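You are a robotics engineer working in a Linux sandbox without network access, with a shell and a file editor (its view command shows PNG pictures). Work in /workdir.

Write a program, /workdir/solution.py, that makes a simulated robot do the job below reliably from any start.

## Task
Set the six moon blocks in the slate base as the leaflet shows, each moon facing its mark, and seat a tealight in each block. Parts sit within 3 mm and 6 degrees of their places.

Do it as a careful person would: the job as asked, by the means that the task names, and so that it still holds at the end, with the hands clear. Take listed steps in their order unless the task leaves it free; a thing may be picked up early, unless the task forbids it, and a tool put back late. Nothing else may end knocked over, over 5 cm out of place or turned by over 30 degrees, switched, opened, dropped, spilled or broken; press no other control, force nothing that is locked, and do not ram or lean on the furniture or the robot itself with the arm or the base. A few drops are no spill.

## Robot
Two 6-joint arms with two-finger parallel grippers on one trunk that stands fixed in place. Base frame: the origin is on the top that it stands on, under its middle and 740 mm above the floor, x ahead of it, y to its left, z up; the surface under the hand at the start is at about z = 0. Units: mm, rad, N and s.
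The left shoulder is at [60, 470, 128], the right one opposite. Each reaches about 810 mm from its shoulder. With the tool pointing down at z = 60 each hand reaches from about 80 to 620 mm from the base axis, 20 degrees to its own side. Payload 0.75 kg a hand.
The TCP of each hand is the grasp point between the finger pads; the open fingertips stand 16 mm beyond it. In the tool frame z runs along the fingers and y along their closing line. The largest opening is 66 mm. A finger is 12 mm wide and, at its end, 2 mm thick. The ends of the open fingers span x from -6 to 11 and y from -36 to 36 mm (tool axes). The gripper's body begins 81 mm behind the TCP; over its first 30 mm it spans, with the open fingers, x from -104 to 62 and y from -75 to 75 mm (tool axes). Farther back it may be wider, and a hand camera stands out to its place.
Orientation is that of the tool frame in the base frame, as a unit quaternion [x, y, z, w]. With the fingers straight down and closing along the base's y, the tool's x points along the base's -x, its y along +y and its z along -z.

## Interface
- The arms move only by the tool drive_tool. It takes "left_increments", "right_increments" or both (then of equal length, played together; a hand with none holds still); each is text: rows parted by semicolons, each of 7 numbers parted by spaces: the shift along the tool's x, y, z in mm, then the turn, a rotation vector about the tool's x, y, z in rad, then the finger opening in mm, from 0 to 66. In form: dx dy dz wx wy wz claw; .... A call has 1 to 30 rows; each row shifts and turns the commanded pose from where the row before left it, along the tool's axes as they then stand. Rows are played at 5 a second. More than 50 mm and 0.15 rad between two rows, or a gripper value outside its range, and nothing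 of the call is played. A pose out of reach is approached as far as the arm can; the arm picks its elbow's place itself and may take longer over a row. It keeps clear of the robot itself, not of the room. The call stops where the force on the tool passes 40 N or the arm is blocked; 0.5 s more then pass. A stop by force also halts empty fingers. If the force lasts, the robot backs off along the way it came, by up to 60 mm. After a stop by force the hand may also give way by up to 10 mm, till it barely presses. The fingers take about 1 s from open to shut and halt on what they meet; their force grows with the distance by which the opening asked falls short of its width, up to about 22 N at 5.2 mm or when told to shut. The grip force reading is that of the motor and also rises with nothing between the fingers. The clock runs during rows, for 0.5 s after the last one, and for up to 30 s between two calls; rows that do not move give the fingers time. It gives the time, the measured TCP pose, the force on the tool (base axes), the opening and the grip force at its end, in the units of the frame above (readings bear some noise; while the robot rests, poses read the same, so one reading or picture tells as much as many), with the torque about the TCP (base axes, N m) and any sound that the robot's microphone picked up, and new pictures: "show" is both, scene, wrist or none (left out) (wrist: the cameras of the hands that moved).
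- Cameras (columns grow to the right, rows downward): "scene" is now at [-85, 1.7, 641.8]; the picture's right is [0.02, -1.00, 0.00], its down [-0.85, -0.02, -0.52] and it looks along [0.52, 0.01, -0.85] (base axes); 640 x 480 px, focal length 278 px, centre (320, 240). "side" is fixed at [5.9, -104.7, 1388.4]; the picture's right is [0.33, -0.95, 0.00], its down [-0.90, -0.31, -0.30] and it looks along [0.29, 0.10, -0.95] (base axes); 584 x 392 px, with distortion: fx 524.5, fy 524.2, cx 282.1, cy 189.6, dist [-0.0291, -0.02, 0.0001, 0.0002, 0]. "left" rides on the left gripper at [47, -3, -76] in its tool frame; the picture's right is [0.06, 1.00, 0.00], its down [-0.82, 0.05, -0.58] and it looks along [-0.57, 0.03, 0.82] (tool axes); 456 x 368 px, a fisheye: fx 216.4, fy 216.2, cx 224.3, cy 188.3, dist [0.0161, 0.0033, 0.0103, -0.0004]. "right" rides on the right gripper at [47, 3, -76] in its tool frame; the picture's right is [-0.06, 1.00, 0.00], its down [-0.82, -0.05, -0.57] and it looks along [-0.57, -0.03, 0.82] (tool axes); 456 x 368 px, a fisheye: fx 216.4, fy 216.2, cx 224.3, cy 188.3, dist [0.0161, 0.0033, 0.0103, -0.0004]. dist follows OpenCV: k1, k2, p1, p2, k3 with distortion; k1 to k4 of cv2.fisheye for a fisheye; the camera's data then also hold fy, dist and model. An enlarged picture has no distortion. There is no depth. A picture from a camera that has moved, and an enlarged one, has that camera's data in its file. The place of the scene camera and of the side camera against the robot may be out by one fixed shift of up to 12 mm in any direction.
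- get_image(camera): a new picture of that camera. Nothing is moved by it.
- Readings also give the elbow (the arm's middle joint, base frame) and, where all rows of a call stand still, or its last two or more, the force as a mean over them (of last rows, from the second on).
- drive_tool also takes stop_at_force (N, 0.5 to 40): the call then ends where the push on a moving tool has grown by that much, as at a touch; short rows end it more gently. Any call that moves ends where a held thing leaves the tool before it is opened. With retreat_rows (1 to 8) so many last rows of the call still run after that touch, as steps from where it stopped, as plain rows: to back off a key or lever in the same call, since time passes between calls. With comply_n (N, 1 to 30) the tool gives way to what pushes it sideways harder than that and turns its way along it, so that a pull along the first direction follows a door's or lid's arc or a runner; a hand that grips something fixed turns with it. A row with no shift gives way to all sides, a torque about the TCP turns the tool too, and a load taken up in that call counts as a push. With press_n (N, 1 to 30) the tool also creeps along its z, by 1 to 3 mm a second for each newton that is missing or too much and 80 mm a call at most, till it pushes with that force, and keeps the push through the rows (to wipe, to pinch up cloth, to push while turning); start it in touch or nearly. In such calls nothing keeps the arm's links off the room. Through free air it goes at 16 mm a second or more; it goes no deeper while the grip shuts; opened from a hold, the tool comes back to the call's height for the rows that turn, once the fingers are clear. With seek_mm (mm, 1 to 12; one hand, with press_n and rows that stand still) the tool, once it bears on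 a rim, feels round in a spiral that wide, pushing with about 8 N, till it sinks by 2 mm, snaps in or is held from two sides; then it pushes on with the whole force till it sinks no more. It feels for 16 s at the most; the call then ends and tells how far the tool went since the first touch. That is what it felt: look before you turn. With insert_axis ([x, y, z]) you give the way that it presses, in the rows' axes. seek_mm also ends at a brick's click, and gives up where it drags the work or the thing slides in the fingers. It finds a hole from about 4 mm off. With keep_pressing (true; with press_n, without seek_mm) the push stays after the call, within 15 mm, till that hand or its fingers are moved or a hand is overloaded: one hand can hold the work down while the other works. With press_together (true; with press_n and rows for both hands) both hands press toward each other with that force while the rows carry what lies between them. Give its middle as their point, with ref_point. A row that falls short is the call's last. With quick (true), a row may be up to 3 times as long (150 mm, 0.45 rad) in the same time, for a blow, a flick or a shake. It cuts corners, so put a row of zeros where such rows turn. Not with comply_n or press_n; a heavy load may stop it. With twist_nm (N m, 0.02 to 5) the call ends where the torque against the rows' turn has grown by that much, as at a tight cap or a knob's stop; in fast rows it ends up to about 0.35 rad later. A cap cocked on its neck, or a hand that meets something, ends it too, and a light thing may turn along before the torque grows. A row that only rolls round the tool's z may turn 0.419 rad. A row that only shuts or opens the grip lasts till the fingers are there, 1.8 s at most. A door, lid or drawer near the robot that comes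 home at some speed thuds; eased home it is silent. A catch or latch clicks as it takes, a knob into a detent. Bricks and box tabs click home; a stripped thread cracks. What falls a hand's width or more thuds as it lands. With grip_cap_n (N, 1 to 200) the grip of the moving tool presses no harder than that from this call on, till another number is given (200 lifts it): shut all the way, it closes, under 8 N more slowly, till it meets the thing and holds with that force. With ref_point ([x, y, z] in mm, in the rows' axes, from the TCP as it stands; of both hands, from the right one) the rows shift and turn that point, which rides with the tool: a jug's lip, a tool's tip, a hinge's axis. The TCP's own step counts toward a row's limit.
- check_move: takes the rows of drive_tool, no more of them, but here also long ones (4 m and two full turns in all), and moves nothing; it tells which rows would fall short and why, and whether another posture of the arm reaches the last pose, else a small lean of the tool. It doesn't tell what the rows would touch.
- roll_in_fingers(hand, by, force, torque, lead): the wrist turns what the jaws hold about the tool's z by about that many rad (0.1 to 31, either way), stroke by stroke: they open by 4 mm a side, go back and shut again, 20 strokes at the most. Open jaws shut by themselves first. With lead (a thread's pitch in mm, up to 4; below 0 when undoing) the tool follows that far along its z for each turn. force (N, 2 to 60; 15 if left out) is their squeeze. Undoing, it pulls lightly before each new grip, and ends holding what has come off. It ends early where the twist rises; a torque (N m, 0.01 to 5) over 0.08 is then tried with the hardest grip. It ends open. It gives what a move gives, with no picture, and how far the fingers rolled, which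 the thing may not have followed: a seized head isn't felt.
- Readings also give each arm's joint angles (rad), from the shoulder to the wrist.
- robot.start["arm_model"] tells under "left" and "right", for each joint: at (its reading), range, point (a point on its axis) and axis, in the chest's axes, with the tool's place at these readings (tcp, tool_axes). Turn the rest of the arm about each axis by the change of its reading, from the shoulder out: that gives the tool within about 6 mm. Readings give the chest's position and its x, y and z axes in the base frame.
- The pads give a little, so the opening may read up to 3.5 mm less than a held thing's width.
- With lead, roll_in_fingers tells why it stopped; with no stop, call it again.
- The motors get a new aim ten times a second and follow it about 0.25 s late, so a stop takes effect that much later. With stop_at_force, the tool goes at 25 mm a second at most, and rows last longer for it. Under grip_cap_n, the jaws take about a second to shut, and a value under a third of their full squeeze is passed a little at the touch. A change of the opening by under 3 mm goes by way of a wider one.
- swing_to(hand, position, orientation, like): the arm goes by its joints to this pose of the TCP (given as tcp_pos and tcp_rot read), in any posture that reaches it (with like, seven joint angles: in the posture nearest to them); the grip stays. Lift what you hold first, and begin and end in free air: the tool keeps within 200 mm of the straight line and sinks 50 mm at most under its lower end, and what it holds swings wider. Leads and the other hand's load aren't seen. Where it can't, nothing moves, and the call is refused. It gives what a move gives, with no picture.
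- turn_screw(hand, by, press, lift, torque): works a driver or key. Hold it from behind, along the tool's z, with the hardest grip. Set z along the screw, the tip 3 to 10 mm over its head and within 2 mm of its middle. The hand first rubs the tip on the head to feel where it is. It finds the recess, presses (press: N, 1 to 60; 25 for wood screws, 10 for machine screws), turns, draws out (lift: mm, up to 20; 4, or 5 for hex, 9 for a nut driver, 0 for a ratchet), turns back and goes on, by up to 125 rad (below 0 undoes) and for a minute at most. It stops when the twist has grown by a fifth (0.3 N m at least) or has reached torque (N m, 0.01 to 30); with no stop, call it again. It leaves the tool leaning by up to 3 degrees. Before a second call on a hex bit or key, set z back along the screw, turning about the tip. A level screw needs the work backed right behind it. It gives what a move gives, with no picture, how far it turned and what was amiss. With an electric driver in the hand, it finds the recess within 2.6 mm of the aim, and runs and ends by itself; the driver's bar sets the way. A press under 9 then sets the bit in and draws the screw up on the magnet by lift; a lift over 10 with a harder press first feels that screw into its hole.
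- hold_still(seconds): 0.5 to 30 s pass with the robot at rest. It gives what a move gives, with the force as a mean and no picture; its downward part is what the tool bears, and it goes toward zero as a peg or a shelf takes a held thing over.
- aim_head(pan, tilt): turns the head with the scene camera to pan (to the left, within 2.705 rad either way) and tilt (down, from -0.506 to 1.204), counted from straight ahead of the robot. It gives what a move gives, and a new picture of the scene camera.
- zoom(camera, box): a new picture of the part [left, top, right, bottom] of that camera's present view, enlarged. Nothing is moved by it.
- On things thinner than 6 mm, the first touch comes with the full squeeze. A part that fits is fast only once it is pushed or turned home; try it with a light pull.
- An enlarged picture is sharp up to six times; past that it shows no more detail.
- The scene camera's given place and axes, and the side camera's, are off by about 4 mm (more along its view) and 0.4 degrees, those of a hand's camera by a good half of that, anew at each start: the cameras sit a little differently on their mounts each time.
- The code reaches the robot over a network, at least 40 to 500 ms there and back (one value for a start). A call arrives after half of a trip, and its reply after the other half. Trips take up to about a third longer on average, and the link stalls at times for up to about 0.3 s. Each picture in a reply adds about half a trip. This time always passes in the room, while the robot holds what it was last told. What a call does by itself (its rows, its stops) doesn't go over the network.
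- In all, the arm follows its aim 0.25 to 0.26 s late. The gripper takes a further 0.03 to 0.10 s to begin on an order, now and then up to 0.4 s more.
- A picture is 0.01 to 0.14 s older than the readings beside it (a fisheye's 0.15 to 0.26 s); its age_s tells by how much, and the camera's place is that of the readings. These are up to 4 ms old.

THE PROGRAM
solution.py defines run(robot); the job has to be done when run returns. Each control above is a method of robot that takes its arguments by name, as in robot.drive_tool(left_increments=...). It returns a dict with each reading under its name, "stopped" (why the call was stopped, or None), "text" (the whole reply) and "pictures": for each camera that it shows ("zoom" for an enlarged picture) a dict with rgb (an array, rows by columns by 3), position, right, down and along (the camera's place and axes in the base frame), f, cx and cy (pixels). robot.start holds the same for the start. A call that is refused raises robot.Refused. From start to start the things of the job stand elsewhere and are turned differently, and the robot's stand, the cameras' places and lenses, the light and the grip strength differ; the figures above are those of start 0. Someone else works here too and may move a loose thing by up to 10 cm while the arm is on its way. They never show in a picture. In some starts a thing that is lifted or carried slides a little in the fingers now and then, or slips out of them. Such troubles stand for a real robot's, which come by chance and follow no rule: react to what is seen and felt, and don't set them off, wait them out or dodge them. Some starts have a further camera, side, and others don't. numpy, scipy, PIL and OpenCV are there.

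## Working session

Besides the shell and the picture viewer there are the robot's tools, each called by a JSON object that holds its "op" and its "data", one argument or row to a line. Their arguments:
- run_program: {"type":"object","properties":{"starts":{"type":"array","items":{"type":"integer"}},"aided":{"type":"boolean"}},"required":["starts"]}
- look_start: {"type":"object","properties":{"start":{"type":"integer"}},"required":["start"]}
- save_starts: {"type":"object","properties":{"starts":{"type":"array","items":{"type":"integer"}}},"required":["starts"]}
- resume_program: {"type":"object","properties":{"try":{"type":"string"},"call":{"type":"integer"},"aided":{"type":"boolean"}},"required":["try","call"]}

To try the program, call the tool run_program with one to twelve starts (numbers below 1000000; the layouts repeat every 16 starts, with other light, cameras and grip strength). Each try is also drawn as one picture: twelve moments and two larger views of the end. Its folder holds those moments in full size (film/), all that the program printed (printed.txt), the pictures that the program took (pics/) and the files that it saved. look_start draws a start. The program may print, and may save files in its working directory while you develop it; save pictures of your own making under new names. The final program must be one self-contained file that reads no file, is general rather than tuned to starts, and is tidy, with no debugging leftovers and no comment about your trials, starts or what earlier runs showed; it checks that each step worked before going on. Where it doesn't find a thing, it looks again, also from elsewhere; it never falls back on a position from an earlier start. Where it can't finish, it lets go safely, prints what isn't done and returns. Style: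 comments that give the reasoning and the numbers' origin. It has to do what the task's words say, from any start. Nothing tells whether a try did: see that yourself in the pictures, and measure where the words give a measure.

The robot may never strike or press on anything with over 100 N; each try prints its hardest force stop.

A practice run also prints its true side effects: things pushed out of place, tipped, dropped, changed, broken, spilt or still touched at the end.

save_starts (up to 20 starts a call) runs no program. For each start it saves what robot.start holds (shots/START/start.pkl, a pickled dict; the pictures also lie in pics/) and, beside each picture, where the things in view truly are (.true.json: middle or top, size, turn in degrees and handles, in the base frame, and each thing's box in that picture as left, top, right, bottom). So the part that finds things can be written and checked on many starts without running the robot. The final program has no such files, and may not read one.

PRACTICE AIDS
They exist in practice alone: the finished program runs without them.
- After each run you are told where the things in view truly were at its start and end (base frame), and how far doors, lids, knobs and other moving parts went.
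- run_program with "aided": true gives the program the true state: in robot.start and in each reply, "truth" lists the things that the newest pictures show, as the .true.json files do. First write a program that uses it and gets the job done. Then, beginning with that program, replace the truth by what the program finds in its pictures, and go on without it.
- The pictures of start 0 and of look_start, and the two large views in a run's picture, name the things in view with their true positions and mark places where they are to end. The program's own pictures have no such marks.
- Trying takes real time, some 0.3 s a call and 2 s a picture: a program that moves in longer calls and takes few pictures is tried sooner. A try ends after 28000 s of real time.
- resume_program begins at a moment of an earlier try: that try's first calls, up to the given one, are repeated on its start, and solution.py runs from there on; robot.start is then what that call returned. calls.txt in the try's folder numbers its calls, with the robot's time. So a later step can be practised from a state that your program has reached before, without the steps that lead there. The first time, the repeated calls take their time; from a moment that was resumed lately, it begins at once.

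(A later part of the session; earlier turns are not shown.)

```bash
cd /workdir; cat dev/rec.py dev/kin0.py dev/build.py dev/x_survey.py dev/mont.py
```

```text
"""dev only: wraps robot, records every call and reply"""
import pickle, time, numpy as np
from scipy.spatial.transform import Rotation as Rot
class Rec:
    def __init__(s, robot):
        s.r = robot; s.start = robot.start; s.Refused = robot.Refused; s.log = [('start', {}, robot.start)]; s.last = robot.start
    def __getattr__(s, n):
        f = getattr(s.r, n)
        def g(**k):
            t=time.time()
            o = f(**k); o['_real']=time.time()-t; s.log.append((n, k, o))
            if 'left_tcp_pos' in o: s.last = o
            return o
        return g
    def save(s, name='log.pkl'):
        pickle.dump(s.log, open(name, 'wb'))
def proj(p, X):
    d = np.asarray(X, float) - p['position']
    return np.array([p['cx'] + p['f'] * (d @ p['right']) / (d @ p['along']), p['cy'] + p['f'] * (d @ p['down']) / (d @ p['along'])])
def rows_to(pos, R, tp, tR, w, step=30, ang=0.12, hold=0):
    dv = np.asarray(tp) - pos
    rv = (R.inv() * tR).as_rotvec()
    n = int(max(1, np.ceil(np.linalg.norm(dv) / step), np.ceil(np.linalg.norm(rv) / ang)))
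    rows = []
    for i in range(n):
        Ri = R * Rot.from_rotvec(rv * i / n)
        rows.append(list(Ri.inv().apply(dv / n)) + list(rv / n) + [w])
    rows += [[0]*6+[w]]*hold
    return '; '.join(' '.join('%.4f' % v for v in r) for r in rows)
DOWN = Rot.from_quat([0, 1, 0, 0])
def ori(yaw=0, pitch=0):
    return Rot.from_euler('z', yaw, degrees=True) * DOWN * Rot.from_euler('y', pitch, degrees=True)
class Replay:
    """serves a recorded log; zooms are matched by nearest box"""
    class Refused(Exception): pass
    def __init__(s, f, loose=False):
        s.log = pickle.load(open(f, 'rb')) if isinstance(f,str) else f; s.start = s.log[0][2]; s.i = 0; s.loose=loose
    def __getattr__(s, n):
        def g(**k):
            if s.loose and n=='zoom':
                c=[e for e in s.log[s.i:s.i+40] if e[0]=='zoom' and e[1]['camera']==k['camera']]
                return min(c,key=lambda e:np.abs(np.array(e[1]['box'])-k['box']).sum())[2]
            s.i += 1
            while s.log[s.i][0] != n: s.i += 1
            return s.log[s.i][2]
        return g
def compare(tb, truth):
    out=[]
    for th in tb.things:
        c=[t for t in truth if t['name'].split()[-1] in th.shape.name and (('block' not in t['name']) or t['name'].startswith(th.shape.name[:-6]))]
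        if not c: continue
        t=min(c,key=lambda t:np.linalg.norm(np.array(t['centre'])-th.middle))
        yaw=np.degrees(np.arctan2(th.T[1,0],th.T[0,0])); s=th.moon_side() if 'block' in t['name'] else 0
        d=(yaw+90*(s or 0)-t['yaw']+180)%360-180
        if s is None: d=(d+45)%90-45
        out.append((th.shape.name,th.middle-t['centre'],0 if 'tea' in t['name'] else d,s,th.moon))
    return out
import numpy as np
from scipy.spatial.transform import Rotation as Rot
class Kin:
    def __init__(s, start, hand):
        m = start['arm_model'][hand]
        s.idx = [i for i, a in enumerate(m['axis']) if np.linalg.norm(a) > 0.5]
        C = np.array(start['chest axes']).T; o = np.array(start['chest position'])
        s.q0 = np.array(m['at'])[s.idx]
        s.ax = np.array([C @ m['axis'][i] for i in s.idx]); s.ax /= np.linalg.norm(s.ax, axis=1)[:, None]
        s.pt = np.array([C @ m['point'][i] + o for i in s.idx])
        s.p0 = C @ m['tcp'] + o
        s.R0 = Rot.from_matrix(C @ np.array(m['tool_axes']).T).as_matrix()
        s.lim = np.array(m['range'])[s.idx]
    def fk(s, q):
        R = np.eye(3); t = np.zeros(3); A = []; P = []
        for a, p, d in zip(s.ax, s.pt, q - s.q0):
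            A.append(R @ a); P.append(R @ p + t)
            Q = Rot.from_rotvec(a * d).as_matrix()
            t = t + R @ (p - Q @ p); R = R @ Q
        p = R @ s.p0 + t; A = np.array(A); P = np.array(P)
        J = np.vstack([np.cross(A, p - P).T, A.T])
        return p, R @ s.R0, J
    def ik(s, p, R, q):
        q = q.copy()
        for _ in range(30):
            a, B, J = s.fk(q)
            e = np.r_[p - a, Rot.from_matrix(R @ B.T).as_rotvec()]
            d = np.linalg.lstsq(J, e, rcond=None)[0]; q += d * min(1, 0.3 / max(1e-9, np.abs(d).max()))
            if np.abs(d).max() < 1e-7: break
        return q
import glob,sys
parts=sorted(glob.glob('/workdir/src/p*.py'))
src=''.join(open(p).read() for p in parts).rstrip()+'\n'
open('/workdir/dev/core.py','w').write(src)
if len(sys.argv)>1:
    if sys.argv[1]=='final': open('/workdir/solution.py','w').write(src)
    else: open('/workdir/solution.py','w').write(src+'\n\n'+open(sys.argv[1]).read())
print(len(src.splitlines()),'lines')
import sys, time; sys.path.insert(0,'/workdir/dev')
from rec import Rec, rows_to, ori, Rot
import json
def run(robot):
    rb=Rec(robot); s=rb.start
    for h,y in (('left',470),('right',-470)):
        p=np.array(s[h+'_tcp_pos']); R=Rot.from_quat(s[h+'_tcp_rot'])
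        rb.drive_tool(**{h+'_increments':rows_to(p,R,[270,y,300],ori(),66)})
    t0=time.process_time()
    tb=Table(rb,[np.array([60,470,128.]),np.array([60,-470,128.])])
    try: tb.first_survey()
    finally: rb.save()
    print('cpu',time.process_time()-t0,'missing',[m.name for m in tb.missing()],'corr',untwist(tb.correction).round(4))
import sys,cv2,numpy as np
def mont(files,out,cols=3,w=640,h=480,label=True):
    ims=[]
    for f in files:
        im=cv2.imread(f) if isinstance(f,str) else f
        s=min(w/im.shape[1],h/im.shape[0]); im=cv2.resize(im,None,fx=s,fy=s,interpolation=cv2.INTER_AREA if s<1 else cv2.INTER_CUBIC)
        c=np.zeros((h,w,3),np.uint8); c[:im.shape[0],:im.shape[1]]=im[:h,:w]
        if label and isinstance(f,str): cv2.putText(c,f.split('/')[-1],(3,14),0,0.45,(0,255,255),1)
        ims.append(c)
    while len(ims)%cols: ims.append(np.zeros((h,w,3),np.uint8))
    cv2.imwrite(out,np.vstack([np.hstack(ims[i:i+cols]) for i in range(0,len(ims),cols)]))
if __name__=='__main__':
    mont(sys.argv[5:],sys.argv[1],int(sys.argv[2]),int(sys.argv[3]),int(sys.argv[4]))
```

View /workdir/start0/pics/000_scene.png

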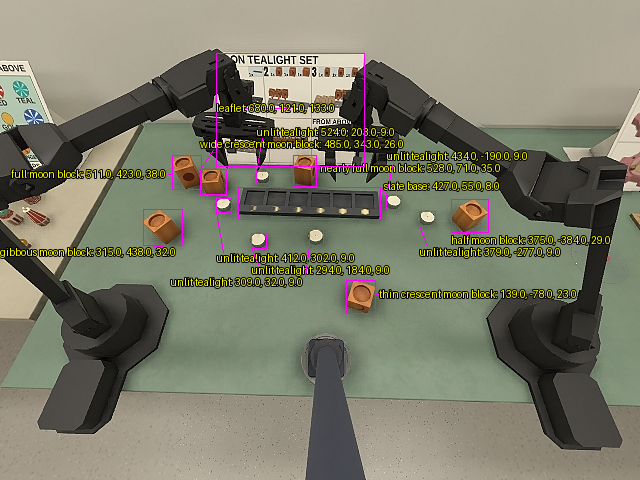

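```bash
cd /workdir; python3 -c "
import pickle,numpy as np
np.set_printoptions(precision=3,suppress=True,linewidth=160)
s=pickle.load(open('shots/0/start.pkl','rb'))
print([k for k in s])
for h in ('left','right'):
    m=s['arm_model'][h]
    for k in m: print(h,k,np.array(m[k]).tolist())
print(s['pictures']['left'].keys())
"; cat dev/an6.py; cat dev/an3.py; ls runs/005_start0 runs/005_start0/pics | head -120
```

```text
['stopped', 'text', 'clock', 'left_tcp_pos', 'left_tcp_rot', 'left_contact_force', 'left_moment', 'left_width', 'left_grasp_force', 'left_joint angles', 'left_elbow', 'right_tcp_pos', 'right_tcp_rot', 'right_contact_force', 'right_moment', 'right_width', 'right_grasp_force', 'right_joint angles', 'right_elbow', 'chest position', 'chest axes', 'head pan, tilt', 'pictures', 'arm_model']
left at [0.73199, 0.21066, 0.0, 1.35542, 0.00087, 1.59191, 0.7278]
left range [[-3.05433, 3.05433], [-1.81514, 1.22173], [0.0, 0.0], [0.03491, 3.10669], [-3.05433, 3.05433], [-1.8326, 2.19911], [-3.05433, 3.05433]]
left point [[60.0, 470.0, -48.0], [60.0, 470.0, 0.0], [60.0, 470.0, 0.0], [150.0, 389.2, 281.0], [298.7, 255.5, 281.9], [373.1, 188.7, 282.4], [371.8, 189.7, 177.6]]
left axis [[0.0, 0.0, -1.0], [0.6684, 0.7438, 0.0], [0.0, 0.0, 0.0], [0.6684, 0.7438, 0.0], [-0.7438, 0.6683, -0.0047], [0.6684, 0.7438, -0.001], [0.0128, -0.0102, 0.9999]]
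left slides [False, False, False, False, False, False, False]
left tcp [370.6, 190.7, 82.7]
left tool_axes [[-0.9999, 0.0033, 0.012], [0.0034, 0.9999, 0.0102], [-0.012, 0.0102, -0.9999]]
right at [0.96325, 0.58364, 0.0, 0.77405, 0.0014, 1.8024, 0.95819]
right range [[-3.05433, 3.05433], [-1.81514, 1.22173], [0.0, 0.0], [0.03491, 3.10669], [-3.05433, 3.05433], [-1.8326, 2.19911], [-3.05433, 3.05433]]
right point [[60.0, -470.0, -48.0], [60.0, -470.0, 0.0], [60.0, -470.0, 0.0], [182.7, -293.5, 217.6], [294.3, -133.0, 259.9], [350.1, -52.7, 281.0], [348.9, -54.2, 176.3]]
right axis [[0.0, 0.0, 1.0], [-0.821, 0.5709, 0.0], [0.0, 0.0, 0.0], [-0.821, 0.5709, 0.0], [0.558, 0.8025, 0.2115], [-0.8212, 0.5706, 0.0014], [-0.0118, -0.0144, -0.9998]]
right slides [False, False, False, False, False, False, False]
right tcp [347.9, -55.6, 81.3]
right tool_axes [[-0.9999, -0.0045, 0.011], [-0.0047, 0.9999, -0.0144], [-0.011, -0.0144, -0.9998]]
dict_keys(['position', 'right', 'down', 'along', 'f', 'cx', 'cy', 'fy', 'dist', 'model', 'age_s', 'rgb'])
import pickle,sys; sys.path.insert(0,'/workdir/dev')
from an2 import *
def X(i,h):
    o=L[i-1][2] if L[i-1][0]=='drive_tool' else L[i-2][2]
    return inv(pose(Rot.from_quat(o[h+'_tcp_rot']).as_matrix(),o[h+'_tcp_pos']))@V(i).T, o[h+'_width']
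D=[(k,V(i),*X(i,h)) for k,(h,ids) in enumerate((('left',(21,22,24,25,27,28,30,31)),('right',(38,39,41,42,44,45,47,48)))) for i in ids]
for k in (0,1):
    M=[d[2] for d in D if d[0]==k]; T=pose(Rot.from_matrix([m[:3,:3] for m in M]).mean().as_matrix(),np.mean([m[:3,3] for m in M],0)); print(T)
    D=[(a,b,T,w) if a==k else (a,b,c,w) for a,b,c,w in D]
def fing(w,g):
    hw,y0,th,ux,uy,dx,dy=g; E=[]
    for s in (-1,1):
        m=np.array([1,s,1]); A=np.array([hw,w/2+y0,16]); B=np.array([-hw,w/2+y0,16]); A2=A+[0,th,0]
        pts=[(A2+[ux,uy,-30])*m,A2*m,A*m,B*m,(B+[dx,dy,-30])*m]
        for (a,b),n in zip(((0,1),(2,3),(3,4)),(14,6,14)):
            E.append(seg(pts[a],pts[b],n,1) if s>0 else seg(pts[b],pts[a],n,1))
    return np.vstack(E)
def scene(x,xr): return [(v,inv(twist(np.r_[x[6*k:6*k+3],0,0,0])@T@twist(np.r_[0,0,0,x[6*k+3:6*k+6]])),fing(w,x[12:])) for k,v,T,w in D]
x0=np.r_[np.zeros(12),6,0,2,8,17,-3,2]; sig=np.r_[[3,3,3,.004,.004,.004]*2,.5,.5,.5,3,3,3,3]
s=sig.copy(); s[12:]*=.1
x,sd,r=fit(scene,x0,s,[25,25,15,10]); x,sd,r=fit(scene,x,sig,[10,10,6,4,3,2,2])
print(x[:12].reshape(2,6)*[1,1,1,57,57,57],x[12:],sd[12:],np.median(abs(r)),(abs(r)<1).mean())
it=scene(x,x); mont([draw(D[i][1],it,1) for i in (0,1,6,9)],'/tmp/a.png',4,456,456)
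# pole and leaflet from the overview
x=pickle.load(open('/tmp/x.pkl','rb')); v=View(L[3][2]['pictures']['scene']); C=v.T@twist(x[:6])
im=v.rect(inv(C),-200,900,-700,700,1); cv2.imwrite('/tmp/b.png',np.hstack([cv2.resize(cv2.rotate(im[:,:,::-1],cv2.ROTATE_90_COUNTERCLOCKWISE),None,fx=.7,fy=.7),cv2.resize(v.rgb[:,120:520,::-1],(642,770))]))
print(C)
import pickle,sys; sys.path.insert(0,'/workdir/dev')
from an2 import *
from kin0 import Kin
x=pickle.load(open('/tmp/x.pkl','rb'))
def world(C,Cr,v):
    out=[]
    for j,t in enumerate(objs):
        W=flat(*x[16+3*j:19+3*j]); eye=inv(Cr@W)[:3,3]; h=t['size'][2]
        E=np.vstack([box_edges(52,52,h,eye,6,2,0)*[.99,.99,1,1,1,1,1],circ(20.2,h,20,0,-1)]) if 'block' in t['name'] else circ(18.2,17.5,24,0)
        out.append((v,C@W,E))
    W=flat(*x[6:9]); out.append((v,C@W,base_edges(inv(Cr@W)[:3,3],400,90,16,54,64,7,54)))
    return out
def coarse(v,Ttool,X,sig):
    C=inv(Ttool@X); it=world(C,C,v)
    P=np.vstack([app(T,E[:,:3]) for _,T,E in it]); D=np.vstack([E[:,3:6]@T[:3,:3].T for _,T,E in it]); ch=np.concatenate([E[:,6] for _,T,E in it]).astype(int)
    uv=v.px(P); ok=(P[:,2]>20)&(uv>0).all(1)&(uv<455).all(1); P,D,ch,uv=P[ok],D[ok],ch[ok],uv[ok]
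    t=v.px(P+.1*D)-uv; t/=np.linalg.norm(t,axis=1)[:,None]; n=np.c_[-t[:,1],t[:,0]]
    Pt=app(X,P); mu=np.zeros(6); sd=np.array(sig,float); rng=np.random.default_rng(0)
    for blur in (4,3,2,1.5,1.5):
        c=cv2.GaussianBlur(v.ch,(0,0),blur); gy,gx=np.gradient(c,axis=(0,1))
        S=mu+sd*rng.standard_normal((2500,6)); R=Rot.from_rotvec(S[:,3:]).as_matrix()
        Q=(Pt[None]-S[:,None,:3])@R; u=np.clip(np.rint(v.px(app(inv(X),Q))),0,455).astype(int)
        g=-(gx[u[...,1],u[...,0],ch]*n[:,0]+gy[u[...,1],u[...,0],ch]*n[:,1])
        sc=np.tanh(g*blur/8).mean(1); b=np.argsort(-sc)[:30]; mu=S[b[0]]; sd=S[b].std(0)*0.8
    return mu
ims=[];obs=[]
for i in (54,56,58,60,62,64,66,68,70,73,75,77,79,81,83,85,87):
    v=V(i); h=L[i][1]['camera']; o=L[i-1][2]
    Tt=pose(Rot.from_quat(o[h+'_tcp_rot']).as_matrix(),o[h+'_tcp_pos']); X=inv(Tt)@v.T
    sig=[6,6,6,.05,.05,.05]
    mu=coarse(v,Tt,X,sig)
    e,sd,r=fit(lambda a,ar:world(inv(Tt@twist(a)@X),inv(Tt@twist(ar)@X),v),mu,np.array(sig)*3,[6,4,3,2,2])
    0 and print(i,h,np.array(o[h+'_joint angles']),'tool err',e[:3],np.degrees(e[3:]),'base',Tt[:3,:3]@e[:3],np.degrees(Tt[:3,:3]@e[3:]),'%d %.2f'%(len(r),(abs(r)<1).mean()), 'sd',sd[:3].round(1))
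    obs.append((h,np.array(o[h+'_joint angles']),Tt,Tt@twist(e)))
    C=inv(Tt@twist(e)@X); ims.append(draw(v,world(C,C,v),1))
print(X)
mont(ims[:4]+ims[9:13],'/tmp/a.png',4,456,456)

pickle.dump(obs,open('/tmp/obs.pkl','wb'))
runs/005_start0:
calls.txt
film
film.png
log.pkl
pics
printed.txt
solution.py

runs/005_start0/pics:
000_left.json
000_left.png
000_right.json
000_right.png
000_scene.json
000_scene.png
000_side.json
000_side.png
004_scene.json
004_scene.png
005_zoom.json
005_zoom.png
006_zoom.json
006_zoom.png
007_zoom.json
007_zoom.png
008_zoom.json
008_zoom.png
009_zoom.json
009_zoom.png
010_zoom.json
010_zoom.png
011_zoom.json
011_zoom.png
012_zoom.json
012_zoom.png
013_zoom.json
013_zoom.png
014_zoom.json
014_zoom.png
015_zoom.json
015_zoom.png
016_zoom.json
016_zoom.png
017_zoom.json
017_zoom.png
018_zoom.json
018_zoom.png
019_zoom.json
019_zoom.png
023_zoom.json
023_zoom.png
024_zoom.json
024_zoom.png
026_zoom.json
026_zoom.png
027_zoom.json
027_zoom.png
030_zoom.json
030_zoom.png
031_zoom.json
031_zoom.png
033_zoom.json
033_zoom.png
034_zoom.json
034_zoom.png
036_zoom.json
036_zoom.png
037_zoom.json
037_zoom.png
042_zoom.json
042_zoom.png
043_zoom.json
043_zoom.png
046_zoom.json
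046_zoom.png
047_zoom.json
047_zoom.png
049_zoom.json
049_zoom.png
050_zoom.json
050_zoom.png
052_zoom.json
052_zoom.png
053_zoom.json
053_zoom.png
056_zoom.json
056_zoom.png
057_zoom.json
057_zoom.png
061_zoom.json
061_zoom.png
063_zoom.json
063_zoom.png
065_zoom.json
065_zoom.png
068_zoom.json
068_zoom.png
070_zoom.json
070_zoom.png
073_zoom.json
073_zoom.png
075_zoom.json
075_zoom.png
078_zoom.json
078_zoom.png
080_zoom.json
080_zoom.png
084_zoom.json
084_zoom.png
086_zoom.json
086_zoom.png
089_zoom.json
089_zoom.png
091_zoom.json
091_zoom.png
093_zoom.json
093_zoom.png
096_zoom.json
096_zoom.png
```

```bash
cd /workdir/runs/005_start0/pics; python3 /workdir/dev/mont.py /tmp/a.png 4 456 456 023_zoom.png 024_zoom.png 033_zoom.png 036_zoom.png 061_zoom.png 065_zoom.png 075_zoom.png 086_zoom.png; sed -n 1,100p ../calls.txt | cut -c1-130 | sed -n '20,40p;58,66p'
```

```text
20 14.3 s drive_tool
21 14.4 s zoom
22 14.5 s zoom
23 16.4 s drive_tool
24 16.5 s zoom
25 16.6 s zoom
26 18.5 s drive_tool
27 18.6 s zoom
28 18.8 s zoom
29 20.6 s drive_tool
30 20.7 s zoom
31 20.9 s zoom
32 22.8 s drive_tool
33 22.9 s zoom
34 23.0 s zoom
35 25.4 s drive_tool
36 27.9 s drive_tool
37 29.4 s drive_tool
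38 29.6 s zoom
39 29.7 s zoom
40 31.6 s drive_tool
58 49.5 s zoom
59 52.0 s drive_tool
60 52.1 s zoom
61 53.7 s drive_tool
62 53.9 s zoom
63 55.1 s drive_tool
64 55.2 s zoom
65 58.7 s drive_tool
66 58.8 s zoom
```

View /tmp/a.png

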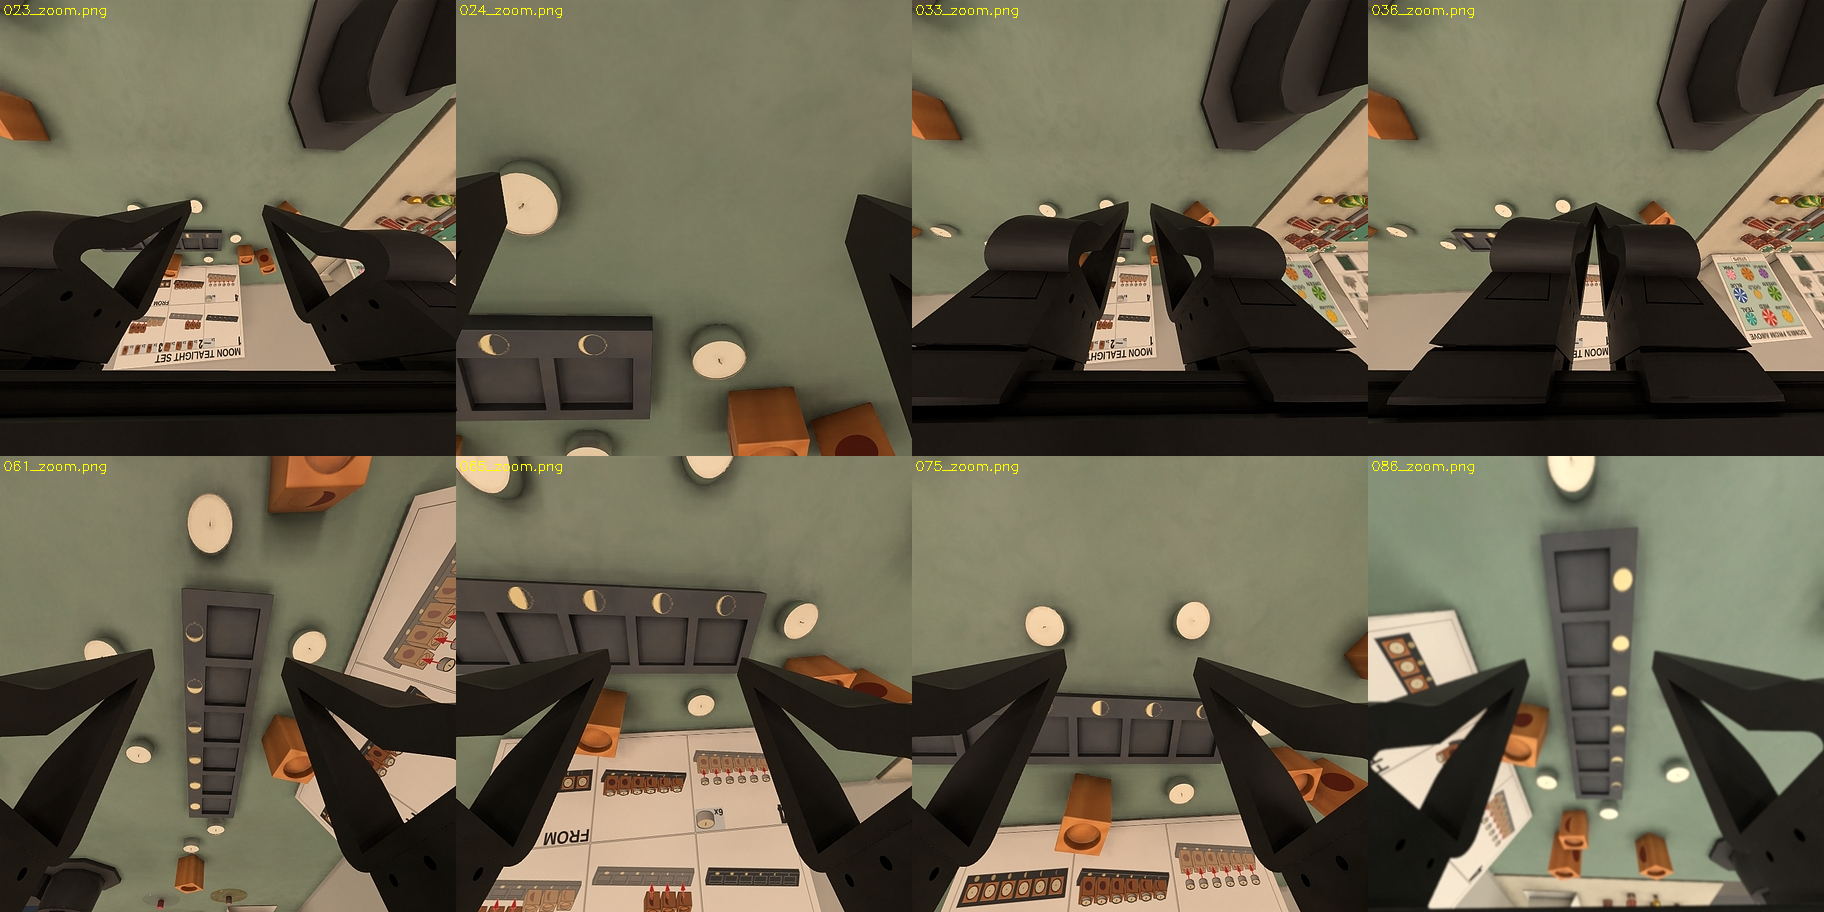

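```bash
cd /workdir; python3 -c "
import pickle,numpy as np
L=pickle.load(open('runs/005_start0/log.pkl','rb'))
for i in (53,55):
    n,k,o=L[i]; print(n,k); print({a:b for a,b in o.items() if a not in ('pictures','text')}); print(o['text'])
n,k,o=L[54]; print(n,k,{a:b for a,b in o.items() if a not in ('pictures',)}); p=o['pictures']['zoom']; print({a:b for a,b in p.items() if a!='rgb'})
"; cat runs/004_start0/solution.py | head -60; head -c 5000 runs/004_start0/printed.txt
```

```text
drive_tool {'left_increments': '-8.5714 -18.2143 10.7143 0.0000 0.0000 0.1122 66.0000; -10.5569 -17.1401 10.7143 0.0000 0.0000 0.1122 66.0000; -12.4096 -15.8503 10.7143 0.0000 0.0000 0.1122 66.0000; -14.1062 -14.3612 10.7143 0.0000 0.0000 0.1122 66.0000; -15.6255 -12.6915 10.7143 0.0000 0.0000 0.1122 66.0000; -16.9482 -10.8622 10.7143 0.0000 0.0000 0.1122 66.0000; -18.0578 -8.8963 10.7143 0.0000 0.0000 0.1122 66.0000; -18.9404 -6.8185 10.7143 0.0000 0.0000 0.1122 66.0000; -19.5847 -4.6550 10.7143 0.0000 0.0000 0.1122 66.0000; -19.9828 -2.4329 10.7143 0.0000 0.0000 0.1122 66.0000; -20.1295 -0.1803 10.7143 0.0000 0.0000 0.1122 66.0000; -20.0231 2.0746 10.7143 0.0000 0.0000 0.1122 66.0000; -19.6649 4.3035 10.7143 0.0000 0.0000 0.1122 66.0000; -19.0595 6.4782 10.7143 0.0000 0.0000 0.1122 66.0000'}
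{'stopped': None, 'clock': 44.4, 'left_tcp_pos': [417.7, 217.4, 151.5], 'left_tcp_rot': [0.704, 0.71, -0.001, -0.001], 'left_contact_force': [-6.1, 5.8, -2.2], 'left_moment': [0.07, 0.07, 0.02], 'left_width': 65.6, 'left_grasp_force': 0.0, 'left_joint angles': [0.614, 0.288, 0.0, 1.443, 0.002, 1.414, -0.949], 'left_elbow': [177.3, 389.1, 397.9], 'right_tcp_pos': [296.3, -470.9, 297.1], 'right_tcp_rot': [0.0, 1.0, 0.009, 0.0], 'right_contact_force': [-3.5, 0.4, -3.9], 'right_moment': [-0.04, -0.14, -0.02], 'right_width': 66.0, 'right_grasp_force': 0.1, 'right_joint angles': [-0.017, -0.379, 0.0, 1.721, 0.017, 1.801, -0.016], 'right_elbow': [4.9, -469.1, 427.4], "left joints allow a turn about the tool's z of": [2.094, -4.014], 'chest position': [0.0, 0.1, 128.0], 'chest axes': [[1.0, 0.0, 0.0], [0.0, 1.0, 0.0], [0.0, 0.0, 1.0]], 'head pan, tilt': [0.0, 0.998], 'truth': [{'name': 'slate base', 'centre': [427.0, 55.0, 8.0], 'size': [400.0, 90.0, 16.0], 'yaw': -91.0, 'tilt': 0, 'foot_top_z': [0.0, 16.0]}, {'name': 'thin crescent moon block', 'centre': [139.0, -78.0, 23.0], 'size': [52.0, 52.0, 46.0], 'yaw': -108.0, 'tilt': 0, 'foot_top_z': [0.0, 46.0]}, {'name': 'wide crescent moon block', 'centre': [485.0, 343.0, 26.0], 'size': [52.0, 52.0, 52.0], 'yaw': 5.0, 'tilt': 0, 'foot_top_z': [0.0, 52.0]}, {'name': 'half moon block', 'centre': [375.0, -384.0, 29.0], 'size': [52.0, 52.0, 58.0], 'yaw': 30.0, 'tilt': 0, 'foot_top_z': [0.0, 58.0]}, {'name': 'gibbous moon block', 'centre': [315.0, 438.0, 32.0], 'size': [52.0, 52.0, 64.0], 'yaw': 54.0, 'tilt': 0, 'foot_top_z': [0.0, 64.0]}, {'name': 'nearly full moon block', 'centre': [528.0, 71.0, 35.0], 'size': [52.0, 52.0, 70.0], 'yaw': -15.0, 'tilt': 0, 'foot_top_z': [0.0, 70.0]}, {'name': 'full moon block', 'centre': [511.0, 423.0, 38.0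], 'size': [52.0, 52.0, 76.0], 'yaw': -64.0, 'tilt': 0, 'foot_top_z': [0.0, 76.0]}, {'name': 'unlit tealight', 'centre': [412.0, 302.0, 9.0], 'size': [38.0, 38.0, 18.0], 'yaw': 89.0, 'tilt': 0, 'foot_top_z': [0.0, 18.0]}, {'name': 'unlit tealight', 'centre': [294.0, 184.0, 9.0], 'size': [38.0, 38.0, 18.0], 'yaw': -78.0, 'tilt': 0, 'foot_top_z': [0.0, 18.0]}, {'name': 'unlit tealight', 'centre': [524.0, 203.0, 9.0], 'size': [38.0, 38.0, 18.0], 'yaw': -52.0, 'tilt': 0, 'foot_top_z': [0.0, 18.0]}, {'name': 'unlit tealight', 'centre': [434.0, -190.0, 9.0], 'size': [38.0, 38.0, 18.0], 'yaw': 124.0, 'tilt': 0, 'foot_top_z': [0.0, 18.0]}, {'name': 'unlit tealight', 'centre': [379.0, -277.0, 9.0], 'size': [38.0, 38.0, 18.0], 'yaw': -166.0, 'tilt': 0, 'foot_top_z': [0.0, 18.0]}, {'name': 'unlit tealight', 'centre': [309.0, 32.0, 9.0], 'size': [38.0, 38.0, 18.0], 'yaw': -36.0, 'tilt': 0, 'foot_top_z': [0.0, 18.0]}, {'name': 'leaflet', 'centre': [680.0, 121.0, 133.0], 'size': [420.0, 193.0, 265.0], 'yaw': -90.0, 'tilt': 0, 'foot_top_z': [0.0, 265.0]}, {'name': 'new pane', 'centre': [260.0, -700.0, 12.0], 'size': [128.0, 128.0, 24.0], 'yaw': -70.0, 'tilt': 0, 'foot_top_z': [0.0, 24.0]}, {'name': 'cracked pane', 'centre': [495.0, -670.0, 12.0], 'size': [128.0, 128.0, 24.0], 'yaw': -90.0, 'tilt': 0, 'foot_top_z': [0.0, 24.0]}], '_real': 2.908276081085205}
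clock: 44.4
left_tcp_pos: [417.7, 217.4, 151.5]
left_tcp_rot: [0.704, 0.71, -0.001, -0.001]
left_contact_force: [-6.1, 5.8, -2.2]
left_moment: [0.07, 0.07, 0.02]
left_width: 65.6
left_grasp_force: 0.0
left_joint angles: [0.614, 0.288, 0.0, 1.443, 0.002, 1.414, -0.949]
left_elbow: [177.3, 389.1, 397.9]
right_tcp_pos: [296.3, -470.9, 297.1]
right_tcp_rot: [0.0, 1.0, 0.009, 0.0]
right_contact_force: [-3.5, 0.4, -3.9]
right_moment: [-0.04, -0.14, -0.02]
right_width: 66.0
right_grasp_force: 0.1
right_joint angles: [-0.017, -0.379, 0.0, 1.721, 0.017, 1.801, -0.016]
right_elbow: [4.9, -469.1, 427.4]
left joints allow a turn about the tool's z of: [2.094, -4.014]
chest position: [0.0, 0.1, 128.0]
chest axes: [[1.0, 0.0, 0.0], [0.0, 1.0, 0.0], [0.0, 0.0, 1.0]]
head pan, tilt: [0.0, 0.998]
drive_tool {'left_increments': '-21.6667 -0.0000 0.0000 0.0000 0.0873 0.0000 66.0000; -21.5842 -0.0000 -1.8884 0.0000 0.0873 0.0000 66.0000; -21.3375 -0.0000 -3.7624 0.0000 0.0873 0.0000 66.0000'}
{'stopped': None, 'clock': 45.8, 'left_tcp_pos': [417.8, 148.6, 151.3], 'left_tcp_rot': [0.703, 0.699, 0.091, -0.091], 'left_contact_force': [-8.2, 8.0, -2.8], 'left_moment': [-0.04, -0.03, -0.07], 'left_width': 65.6, 'left_grasp_force': 0.0, 'left_joint angles': [0.806, 0.59, 0.0, 0.979, -0.183, 1.756, -0.787], 'left_elbow': [211.9, 315.1, 343.9], 'right_tcp_pos': [296.4, -470.8, 297.3], 'right_tcp_rot': [0.0, 1.0, 0.009, 0.0], 'right_contact_force': [-3.1, -0.8, -4.1], 'right_moment': [-0.08, -0.1, -0.02], 'right_width': 66.0, 'right_grasp_force': 0.1, 'right_joint angles': [-0.017, -0.379, 0.0, 1.719, 0.017, 1.803, -0.016], 'right_elbow': [4.9, -469.1, 427.4], "left joints allow a turn about the tool's z of": [2.269, -3.84], 'chest position': [0.0, 0.1, 128.0], 'chest axes': [[1.0, 0.0, 0.0], [0.0,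 1.0, 0.0], [0.0, 0.0, 1.0]], 'head pan, tilt': [0.0, 0.998], 'truth': [{'name': 'slate base', 'centre': [427.0, 55.0, 8.0], 'size': [400.0, 90.0, 16.0], 'yaw': -91.0, 'tilt': 0, 'foot_top_z': [0.0, 16.0]}, {'name': 'thin crescent moon block', 'centre': [139.0, -78.0, 23.0], 'size': [52.0, 52.0, 46.0], 'yaw': -108.0, 'tilt': 0, 'foot_top_z': [0.0, 46.0]}, {'name': 'wide crescent moon block', 'centre': [485.0, 343.0, 26.0], 'size': [52.0, 52.0, 52.0], 'yaw': 5.0, 'tilt': 0, 'foot_top_z': [0.0, 52.0]}, {'name': 'half moon block', 'centre': [375.0, -384.0, 29.0], 'size': [52.0, 52.0, 58.0], 'yaw': 30.0, 'tilt': 0, 'foot_top_z': [0.0, 58.0]}, {'name': 'gibbous moon block', 'centre': [315.0, 438.0, 32.0], 'size': [52.0, 52.0, 64.0], 'yaw': 54.0, 'tilt': 0, 'foot_top_z': [0.0, 64.0]}, {'name': 'nearly full moon block', 'centre': [528.0, 71.0, 35.0], 'size': [52.0, 52.0, 70.0], 'yaw': -15.0, 'tilt': 0, 'foot_top_z': [0.0, 70.0]}, {'name': 'full moon block', 'centre': [511.0, 423.0, 38.0], 'size': [52.0, 52.0, 76.0], 'yaw': -64.0, 'tilt': 0, 'foot_top_z': [0.0, 76.0]}, {'name': 'unlit tealight', 'centre': [412.0, 302.0, 9.0], 'size': [38.0, 38.0, 18.0], 'yaw': 89.0, 'tilt': 0, 'foot_top_z': [0.0, 18.0]}, {'name': 'unlit tealight', 'centre': [294.0, 184.0, 9.0], 'size': [38.0, 38.0, 18.0], 'yaw': -78.0, 'tilt': 0, 'foot_top_z': [0.0, 18.0]}, {'name': 'unlit tealight', 'centre': [524.0, 203.0, 9.0], 'size': [38.0, 38.0, 18.0], 'yaw': -52.0, 'tilt': 0, 'foot_top_z': [0.0, 18.0]}, {'name': 'unlit tealight', 'centre': [434.0, -190.0, 9.0], 'size': [38.0, 38.0, 18.0], 'yaw': 124.0, 'tilt': 0, 'foot_top_z': [0.0, 18.0]}, {'name': 'unlit tealight', 'centre': [379.0, -277.0, 9.0], 'size': [38.0, 38.0, 18.0], 'yaw': -166.0, 'tilt': 0, 'foot_top_z': [0.0, 18.0]}, {'name': 'unlit tealight',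 'centre': [309.0, 32.0, 9.0], 'size': [38.0, 38.0, 18.0], 'yaw': -36.0, 'tilt': 0, 'foot_top_z': [0.0, 18.0]}, {'name': 'leaflet', 'centre': [680.0, 121.0, 133.0], 'size': [420.0, 193.0, 265.0], 'yaw': -90.0, 'tilt': 0, 'foot_top_z': [0.0, 265.0]}, {'name': 'new pane', 'centre': [260.0, -700.0, 12.0], 'size': [128.0, 128.0, 24.0], 'yaw': -70.0, 'tilt': 0, 'foot_top_z': [0.0, 24.0]}, {'name': 'cracked pane', 'centre': [495.0, -670.0, 12.0], 'size': [128.0, 128.0, 24.0], 'yaw': -90.0, 'tilt': 0, 'foot_top_z': [0.0, 24.0]}], '_real': 1.0410315990447998}
clock: 45.8
left_tcp_pos: [417.8, 148.6, 151.3]
left_tcp_rot: [0.703, 0.699, 0.091, -0.091]
left_contact_force: [-8.2, 8.0, -2.8]
left_moment: [-0.04, -0.03, -0.07]
left_width: 65.6
left_grasp_force: 0.0
left_joint angles: [0.806, 0.59, 0.0, 0.979, -0.183, 1.756, -0.787]
left_elbow: [211.9, 315.1, 343.9]
right_tcp_pos: [296.4, -470.8, 297.3]
right_tcp_rot: [0.0, 1.0, 0.009, 0.0]
right_contact_force: [-3.1, -0.8, -4.1]
right_moment: [-0.08, -0.1, -0.02]
right_width: 66.0
right_grasp_force: 0.1
right_joint angles: [-0.017, -0.379, 0.0, 1.719, 0.017, 1.803, -0.016]
right_elbow: [4.9, -469.1, 427.4]
left joints allow a turn about the tool's z of: [2.269, -3.84]
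chest position: [0.0, 0.1, 128.0]
chest axes: [[1.0, 0.0, 0.0], [0.0, 1.0, 0.0], [0.0, 0.0, 1.0]]
head pan, tilt: [0.0, 0.998]
zoom {'camera': 'left', 'box': [60, 40, 396, 320]} {'stopped': None, 'text': '0.89 times; it has an f, cx and cy of its own', '0.89 times; it has an f, cx and cy of its own': '', 'truth': [{'name': 'slate base', 'centre': [427.0, 55.0, 8.0], 'size': [400.0, 90.0, 16.0], 'yaw': -91.0, 'tilt': 0, 'foot_top_z': [0.0, 16.0]}, {'name': 'thin crescent moon block', 'centre': [139.0, -78.0, 23.0], 'size': [52.0, 52.0, 46.0], 'yaw': -108.0, 'tilt': 0, 'foot_top_z': [0.0, 46.0]}, {'name': 'wide crescent moon block', 'centre': [485.0, 343.0, 26.0], 'size': [52.0, 52.0, 52.0], 'yaw': 5.0, 'tilt': 0, 'foot_top_z': [0.0, 52.0]}, {'name': 'half moon block', 'centre': [375.0, -384.0, 29.0], 'size': [52.0, 52.0, 58.0], 'yaw': 30.0, 'tilt': 0, 'foot_top_z': [0.0, 58.0]}, {'name': 'gibbous moon block', 'centre': [315.0, 438.0, 32.0], 'size': [52.0, 52.0, 64.0], 'yaw': 54.0, 'tilt': 0, 'foot_top_z': [0.0, 64.0]}, {'name': 'nearly full moon block', 'centre': [528.0, 71.0, 35.0], 'size': [52.0, 52.0, 70.0], 'yaw': -15.0, 'tilt': 0, 'foot_top_z': [0.0, 70.0]}, {'name': 'full moon block', 'centre': [511.0, 423.0, 38.0], 'size': [52.0, 52.0, 76.0], 'yaw': -64.0, 'tilt': 0, 'foot_top_z': [0.0, 76.0]}, {'name': 'unlit tealight', 'centre': [412.0, 302.0, 9.0], 'size': [38.0, 38.0, 18.0], 'yaw': 89.0, 'tilt': 0, 'foot_top_z': [0.0, 18.0]}, {'name': 'unlit tealight', 'centre': [294.0, 184.0, 9.0], 'size': [38.0, 38.0, 18.0], 'yaw': -78.0, 'tilt': 0, 'foot_top_z': [0.0, 18.0]}, {'name': 'unlit tealight', 'centre': [524.0, 203.0, 9.0], 'size': [38.0, 38.0, 18.0], 'yaw': -52.0, 'tilt': 0, 'foot_top_z': [0.0, 18.0]}, {'name': 'unlit tealight', 'centre': [434.0, -190.0, 9.0], 'size':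 [38.0, 38.0, 18.0], 'yaw': 124.0, 'tilt': 0, 'foot_top_z': [0.0, 18.0]}, {'name': 'unlit tealight', 'centre': [379.0, -277.0, 9.0], 'size': [38.0, 38.0, 18.0], 'yaw': -166.0, 'tilt': 0, 'foot_top_z': [0.0, 18.0]}, {'name': 'unlit tealight', 'centre': [309.0, 32.0, 9.0], 'size': [38.0, 38.0, 18.0], 'yaw': -36.0, 'tilt': 0, 'foot_top_z': [0.0, 18.0]}, {'name': 'leaflet', 'centre': [680.0, 121.0, 133.0], 'size': [420.0, 193.0, 265.0], 'yaw': -90.0, 'tilt': 0, 'foot_top_z': [0.0, 265.0]}, {'name': 'new pane', 'centre': [260.0, -700.0, 12.0], 'size': [128.0, 128.0, 24.0], 'yaw': -70.0, 'tilt': 0, 'foot_top_z': [0.0, 24.0]}, {'name': 'cracked pane', 'centre': [495.0, -670.0, 12.0], 'size': [128.0, 128.0, 24.0], 'yaw': -90.0, 'tilt': 0, 'foot_top_z': [0.0, 24.0]}], '_real': 1.6619532108306885}
{'position': array([415.2, 264.4, 226.8]), 'right': array([ 0.9978,  0.0669, -0.0023]), 'down': array([ 0.0561, -0.8161,  0.5753]), 'along': array([ 0.0365, -0.5741, -0.818 ]), 'f': 192.7, 'cx': 219.9, 'cy': 243.4, 'age_s': 0.238}
import sys; sys.path.insert(0,'/workdir/dev')
from rec import *
np.set_printoptions(precision=2, suppress=True, linewidth=160)
def run(robot):
    rb = Rec(robot)
    cmd = {h: (np.array(rb.start[h+'_tcp_pos']), Rot.from_quat(rb.start[h+'_tcp_rot'])) for h in ('left','right')}
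    def go(h, p, R, w=66, **k):
        r = rb.drive_tool(**{h+'_increments': rows_to(*cmd[h], p, R, w, **k)})
        cmd[h] = (np.array(p,float), R)
        e = np.array(r[h+'_tcp_pos'])-p; er = np.degrees((Rot.from_quat(r[h+'_tcp_rot'])*R.inv()).as_rotvec())
        print(h, np.array(p), 'err', e, er, 'F', r[h+'_contact_force'], r['stopped'], 't', r['clock'], 'real %.1f'%r['_real'])
        return r
    go('right', [300,-470,300], ori())
    p = rb.aim_head(pan=0, tilt=1.0)['pictures']['scene']
    go('left', [330,215,150], ori())
    for i in range(3): go('left', [330,215,150], ori())
    for i in range(8): go('left', [330+i+1,215,150], ori())
    for i in range(8): go('left', [338-i-1,215,150], ori())
    for i in range(6): go('left', [330,215+i+1,150], ori())
    for i in range(6): go('left', [330,221-i-1,150], ori())
    for i in range(6): go('left', [330,215,150-i-1], ori())
    for i in range(6): go('left', [330,215,144+i+1], ori())
    for yaw in (0, -90, -45):
        go('left', [330,215,120], ori(yaw))
        c = proj(p,[330,215,200])
        rb.zoom(camera='scene', box=[int(c[0]-100),int(c[1]-75),int(c[0]+100),int(c[1]+75)])
    go('left', [420,215,100], ori(-90))
    rb.get_image(camera='left')
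    for b in ([0,0,456,368],[60,50,396,320],[114,92,342,276],[171,138,285,230],[0,0,228,184]):
        z = rb.zoom(camera='left', box=b)
        print(z['text'], z['_real'], {k: (v if k != 'rgb' else v.shape) for k, v in z['pictures']['zoom'].items()})
    rb.save()
right [ 300 -470  300] err [-0.4 -1.1 -5.6] [0.69 0.57 0.  ] F [1.3, -0.2, -4.4] None t 3.6 real 2.3
left [330 215 150] err [ 3.7  0.3 -3.2] [ 0.34  0.46 -0.11] F [5.7, -4.6, 0.7] None t 6.0 real 0.8
left [330 215 150] err [ 3.2  0.9 -3.7] [ 0.34  0.34 -0.11] F [6.6, -5.6, 0.9] None t 6.8 real 0.6
left [330 215 150] err [ 3.1  1.  -3.7] [ 0.34  0.34 -0.11] F [6.6, -6.2, 1.2] None t 7.6 real 0.6
left [330 215 150] err [ 3.   1.  -3.7] [ 0.34  0.34 -0.11] F [6.6, -5.2, 0.0] None t 8.4 real 0.6
left [331 215 150] err [ 1.9  1.  -3.7] [ 0.34  0.34 -0.11] F [6.3, -5.4, 1.2] None t 9.2 real 0.7
left [332 215 150] err [ 0.9  1.  -3.7] [ 0.23  0.34 -0.11] F [4.3, -4.2, 0.6] None t 10.0 real 0.6
left [333 215 150] err [-0.1  1.1 -3.7] [ 0.23  0.34 -0.11] F [1.9, -1.4, -1.7] None t 10.8 real 1.0
left [334 215 150] err [-1.1  1.  -3.5] [ 0.23  0.34 -0.11] F [-1.6, 0.9, -3.3] None t 11.6 real 0.6
left [335 215 150] err [-2.   1.  -3.3] [ 0.23  0.34 -0.11] F [-1.9, 1.6, -2.8] None t 12.4 real 0.6
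left [336 215 150] err [-2.6  0.9 -2.6] [ 0.11  0.34 -0.23] F [-3.3, 2.3, -3.6] None t 13.2 real 0.5
left [337 215 150] err [-2.   1.  -1.5] [ 0.    0.11 -0.23] F [-4.0, 4.3, -3.5] None t 14.0 real 0.6
left [338 215 150] err [-2.6  0.8 -0.9] [-0.11  0.11 -0.23] F [-4.3, 3.8, -2.0] None t 14.8 real 0.6
left [337 215 150] err [-1.4  0.7 -0.7] [-0.11  0.11 -0.23] F [-4.8, 3.9, -2.6] None t 15.6 real 0.6
left [336 215 150] err [-0.6  0.8 -0.4] [ 0.    0.11 -0.23] F [-3.7, 4.9, -2.6] None t 16.4 real 1.0
left [335 215 150] err [ 0.6  0.8 -0.1] [-0.11  0.11 -0.23] F [-1.4, 0.4, -1.2] None t 17.2 real 0.6
left [334 215 150] err [ 0.9 -0.1 -0.2] [-0.11  0.11 -0.11] F [1.0, -1.2, 0.7] None t 18.1 real 0.6
left [333 215 150] err [ 1.7 -0.3 -0.2] [-0.11  0.11 -0.11] F [1.7, -1.4, 1.1] None t 18.9 real 0.6
left [332 215 150] err [ 2.1 -1.  -0.2] [-0.11  0.11 -0.11] F [4.7, -4.0, 1.1] None t 19.6 real 0.6
left [331 215 150] err [ 1.8 -0.9 -1.2] [ 0.11  0.34 -0.11] F [5.9, -5.6, 2.0] None t 20.4 real 0.6
left [330 215 150] err [ 2.4 -0.8 -1.5] [0.11 0.34 0.  ] F [6.1, -5.3, 2.4] None t 21.3 real 0.6
left [330 216 150] err [ 1.4 -1.  -3. ] [0.23 0.46 0.  ] F [7.3, -5.2, 1.4] None t 22.1 real 1.1
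left [330 217 150] err [ 0.9 -1.7 -3.6] [0.34 0.46 0.  ] F [6.2, -5.4, 1.3] None t 22.9 real 0.5
left [330 218 150] err [ 0.8 -1.8 -2.9] [ 0.23  0.34 -0.11] F [6.2, -5.6, 1.4] None t 23.7 real 0.6
left [330 219 150] err [ 0.7 -2.6 -2.8] [ 0.23  0.34 -0.11] F [5.9, -6.4, 0.9] None t 24.5 real 0.6
left [330 220 150] err [ 1.  -2.4 -3.3] [ 0.23  0.46 -0.11] F [6.2, -6.2, 1.3] None t 25.3 real 0.6
left [330 221 150] err [ 1.3 -2.  -2.4] [ 0.23  0.34 -0.23] F [7.5, -6.7, 1.3] None t 26.1 real 0.6
left [330 220 150] err [ 1.  -0.8 -2.7] [ 0.23  0.34 -0.23] F [6.8, -5.9, 0.9] None t 26.9 real 0.5
left [330 219 150] err [ 0.7 -0.1 -2.8] [ 0.23  0.34 -0.11] F [5.1, -2.6, 0.5] None t 27.7 real 1.0
left [330 218 150] err [ 0.4  0.6 -2.7] [ 0.23  0.34 -0.11] F [1.7, -1.2, -1.9] None t 28.5 real 0.5
left [330 217 150] err [ 0.   1.5 -2.6] [ 0.23  0.34 -0.11] F [0.6, 0.2, -1.5] None t 29.3 real 0.5
left [330 216 150] err [-0.8  1.4 -2.4] [ 0.23  0.34 -0.11] F [-0.4, 1.3, -2.5] None t 30.1 real 0.5
left [330 215 150] err [-0.9  2.1 -2.2] [0.11 0.34 0.  ] F [-2.3, 2.7, -2.4] None t 30.9 real 0.5
left [330 215 149] err [-1.   1.9 -1.3] [0.11 0.34 0.  ] F [-2.1, 1.9, -1.9] None t 31.7 real 0.5
left [330 215 148] err [-0.7  1.6 -0.2] [0.   0.34 0.  ] F [-0.5, 0.4, -0.1] None t 32.5 real 0.6
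left [330 215 147] err [-0.3  1.2  0.7] [-0.11  0.11  0.  ] F [-0.3, -0.6, 0.0] None t 33.4 real 1.0
left [330 215 146] err [0.2 0.7 1.7] [-0.23  0.    0.  ] F [-0.3, -0.9, 1.2] None t 34.2 real 0.6
left [330 215 145] err [0.5 0.3 2.7] [-0.34 -0.11  0.  ] F [0.5, -0.4, 2.2] None t 35.0 real 0.6
left [330 215 144] err [ 0.9 -0.1  3.2] [-0.46 -0.34  0.  ] F [1.8, -1.3, 2.5] None t 35.8 real 0.6
left [330 215 145] err [0.9 0.1 1.9] [-0.46 -0.34  0.  ] F [0.6, -1.0, 1.0] None t 36.6 real 0.5
left [330 215 146] err [0.8 0.2 0.8] [-0.46 -0.23  0.  ] F [0.5, 0.2, -0.2] None t 37.4 real 0.6
left [330 215 147] err [ 0.4  0.6 -0.2] [-0.34 -0.11  0.  ] F [-2.0, 1.7, -1.4] None t 38.2 real 0.6
left [330 215 148] err [ 0.   0.3 -1.2] [-0.23  0.    0.  ] F [-1.7, 2.0, -2.1] None t 39.0 real 1.1
left [330 215 149] err [-0.4  0.6 -2.1] [-0.11  0.11 -0.11] F [-1.9, 1.4, -2.2] None t 39.8 real 0.5
left [330 215 150] err [-0.8  1.1 -2.8] [ 0.    0.23 -0.11] F [-1.5, 0.8, -2.7] None t 40.6 real 0.6
left [330 215 120] err [ 1.2 -0.9  5.9] [-0.57 -0.46 -0.11] F [0.8, -0.7, 3.1] None t 41.4 real 0.6
left [330 215 120] err [ 1.3 -0.6  3.3] [-0.41 -0.57  0.32] F [1.5, -0.7, 2.7] None t 45.0 real 2.3
left [330 215 120] err [ 1.4 -0.4  2.9] [-0.37 -0.59 -0.03] F [-1.1, 3.1, -0.2] None t 47.2 real 1.4
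left [420 215 100] err [-1.6 -1.   0.5] [-0.    0.16  0.16] F [-5.8, 5.4, -1.6] None t 49.4 real 1.3
0.49 times; it has an f, cx and cy of its own 1.0081734657287598 {'position': array([415.3, 261.5, 176.6]), 'rig
```

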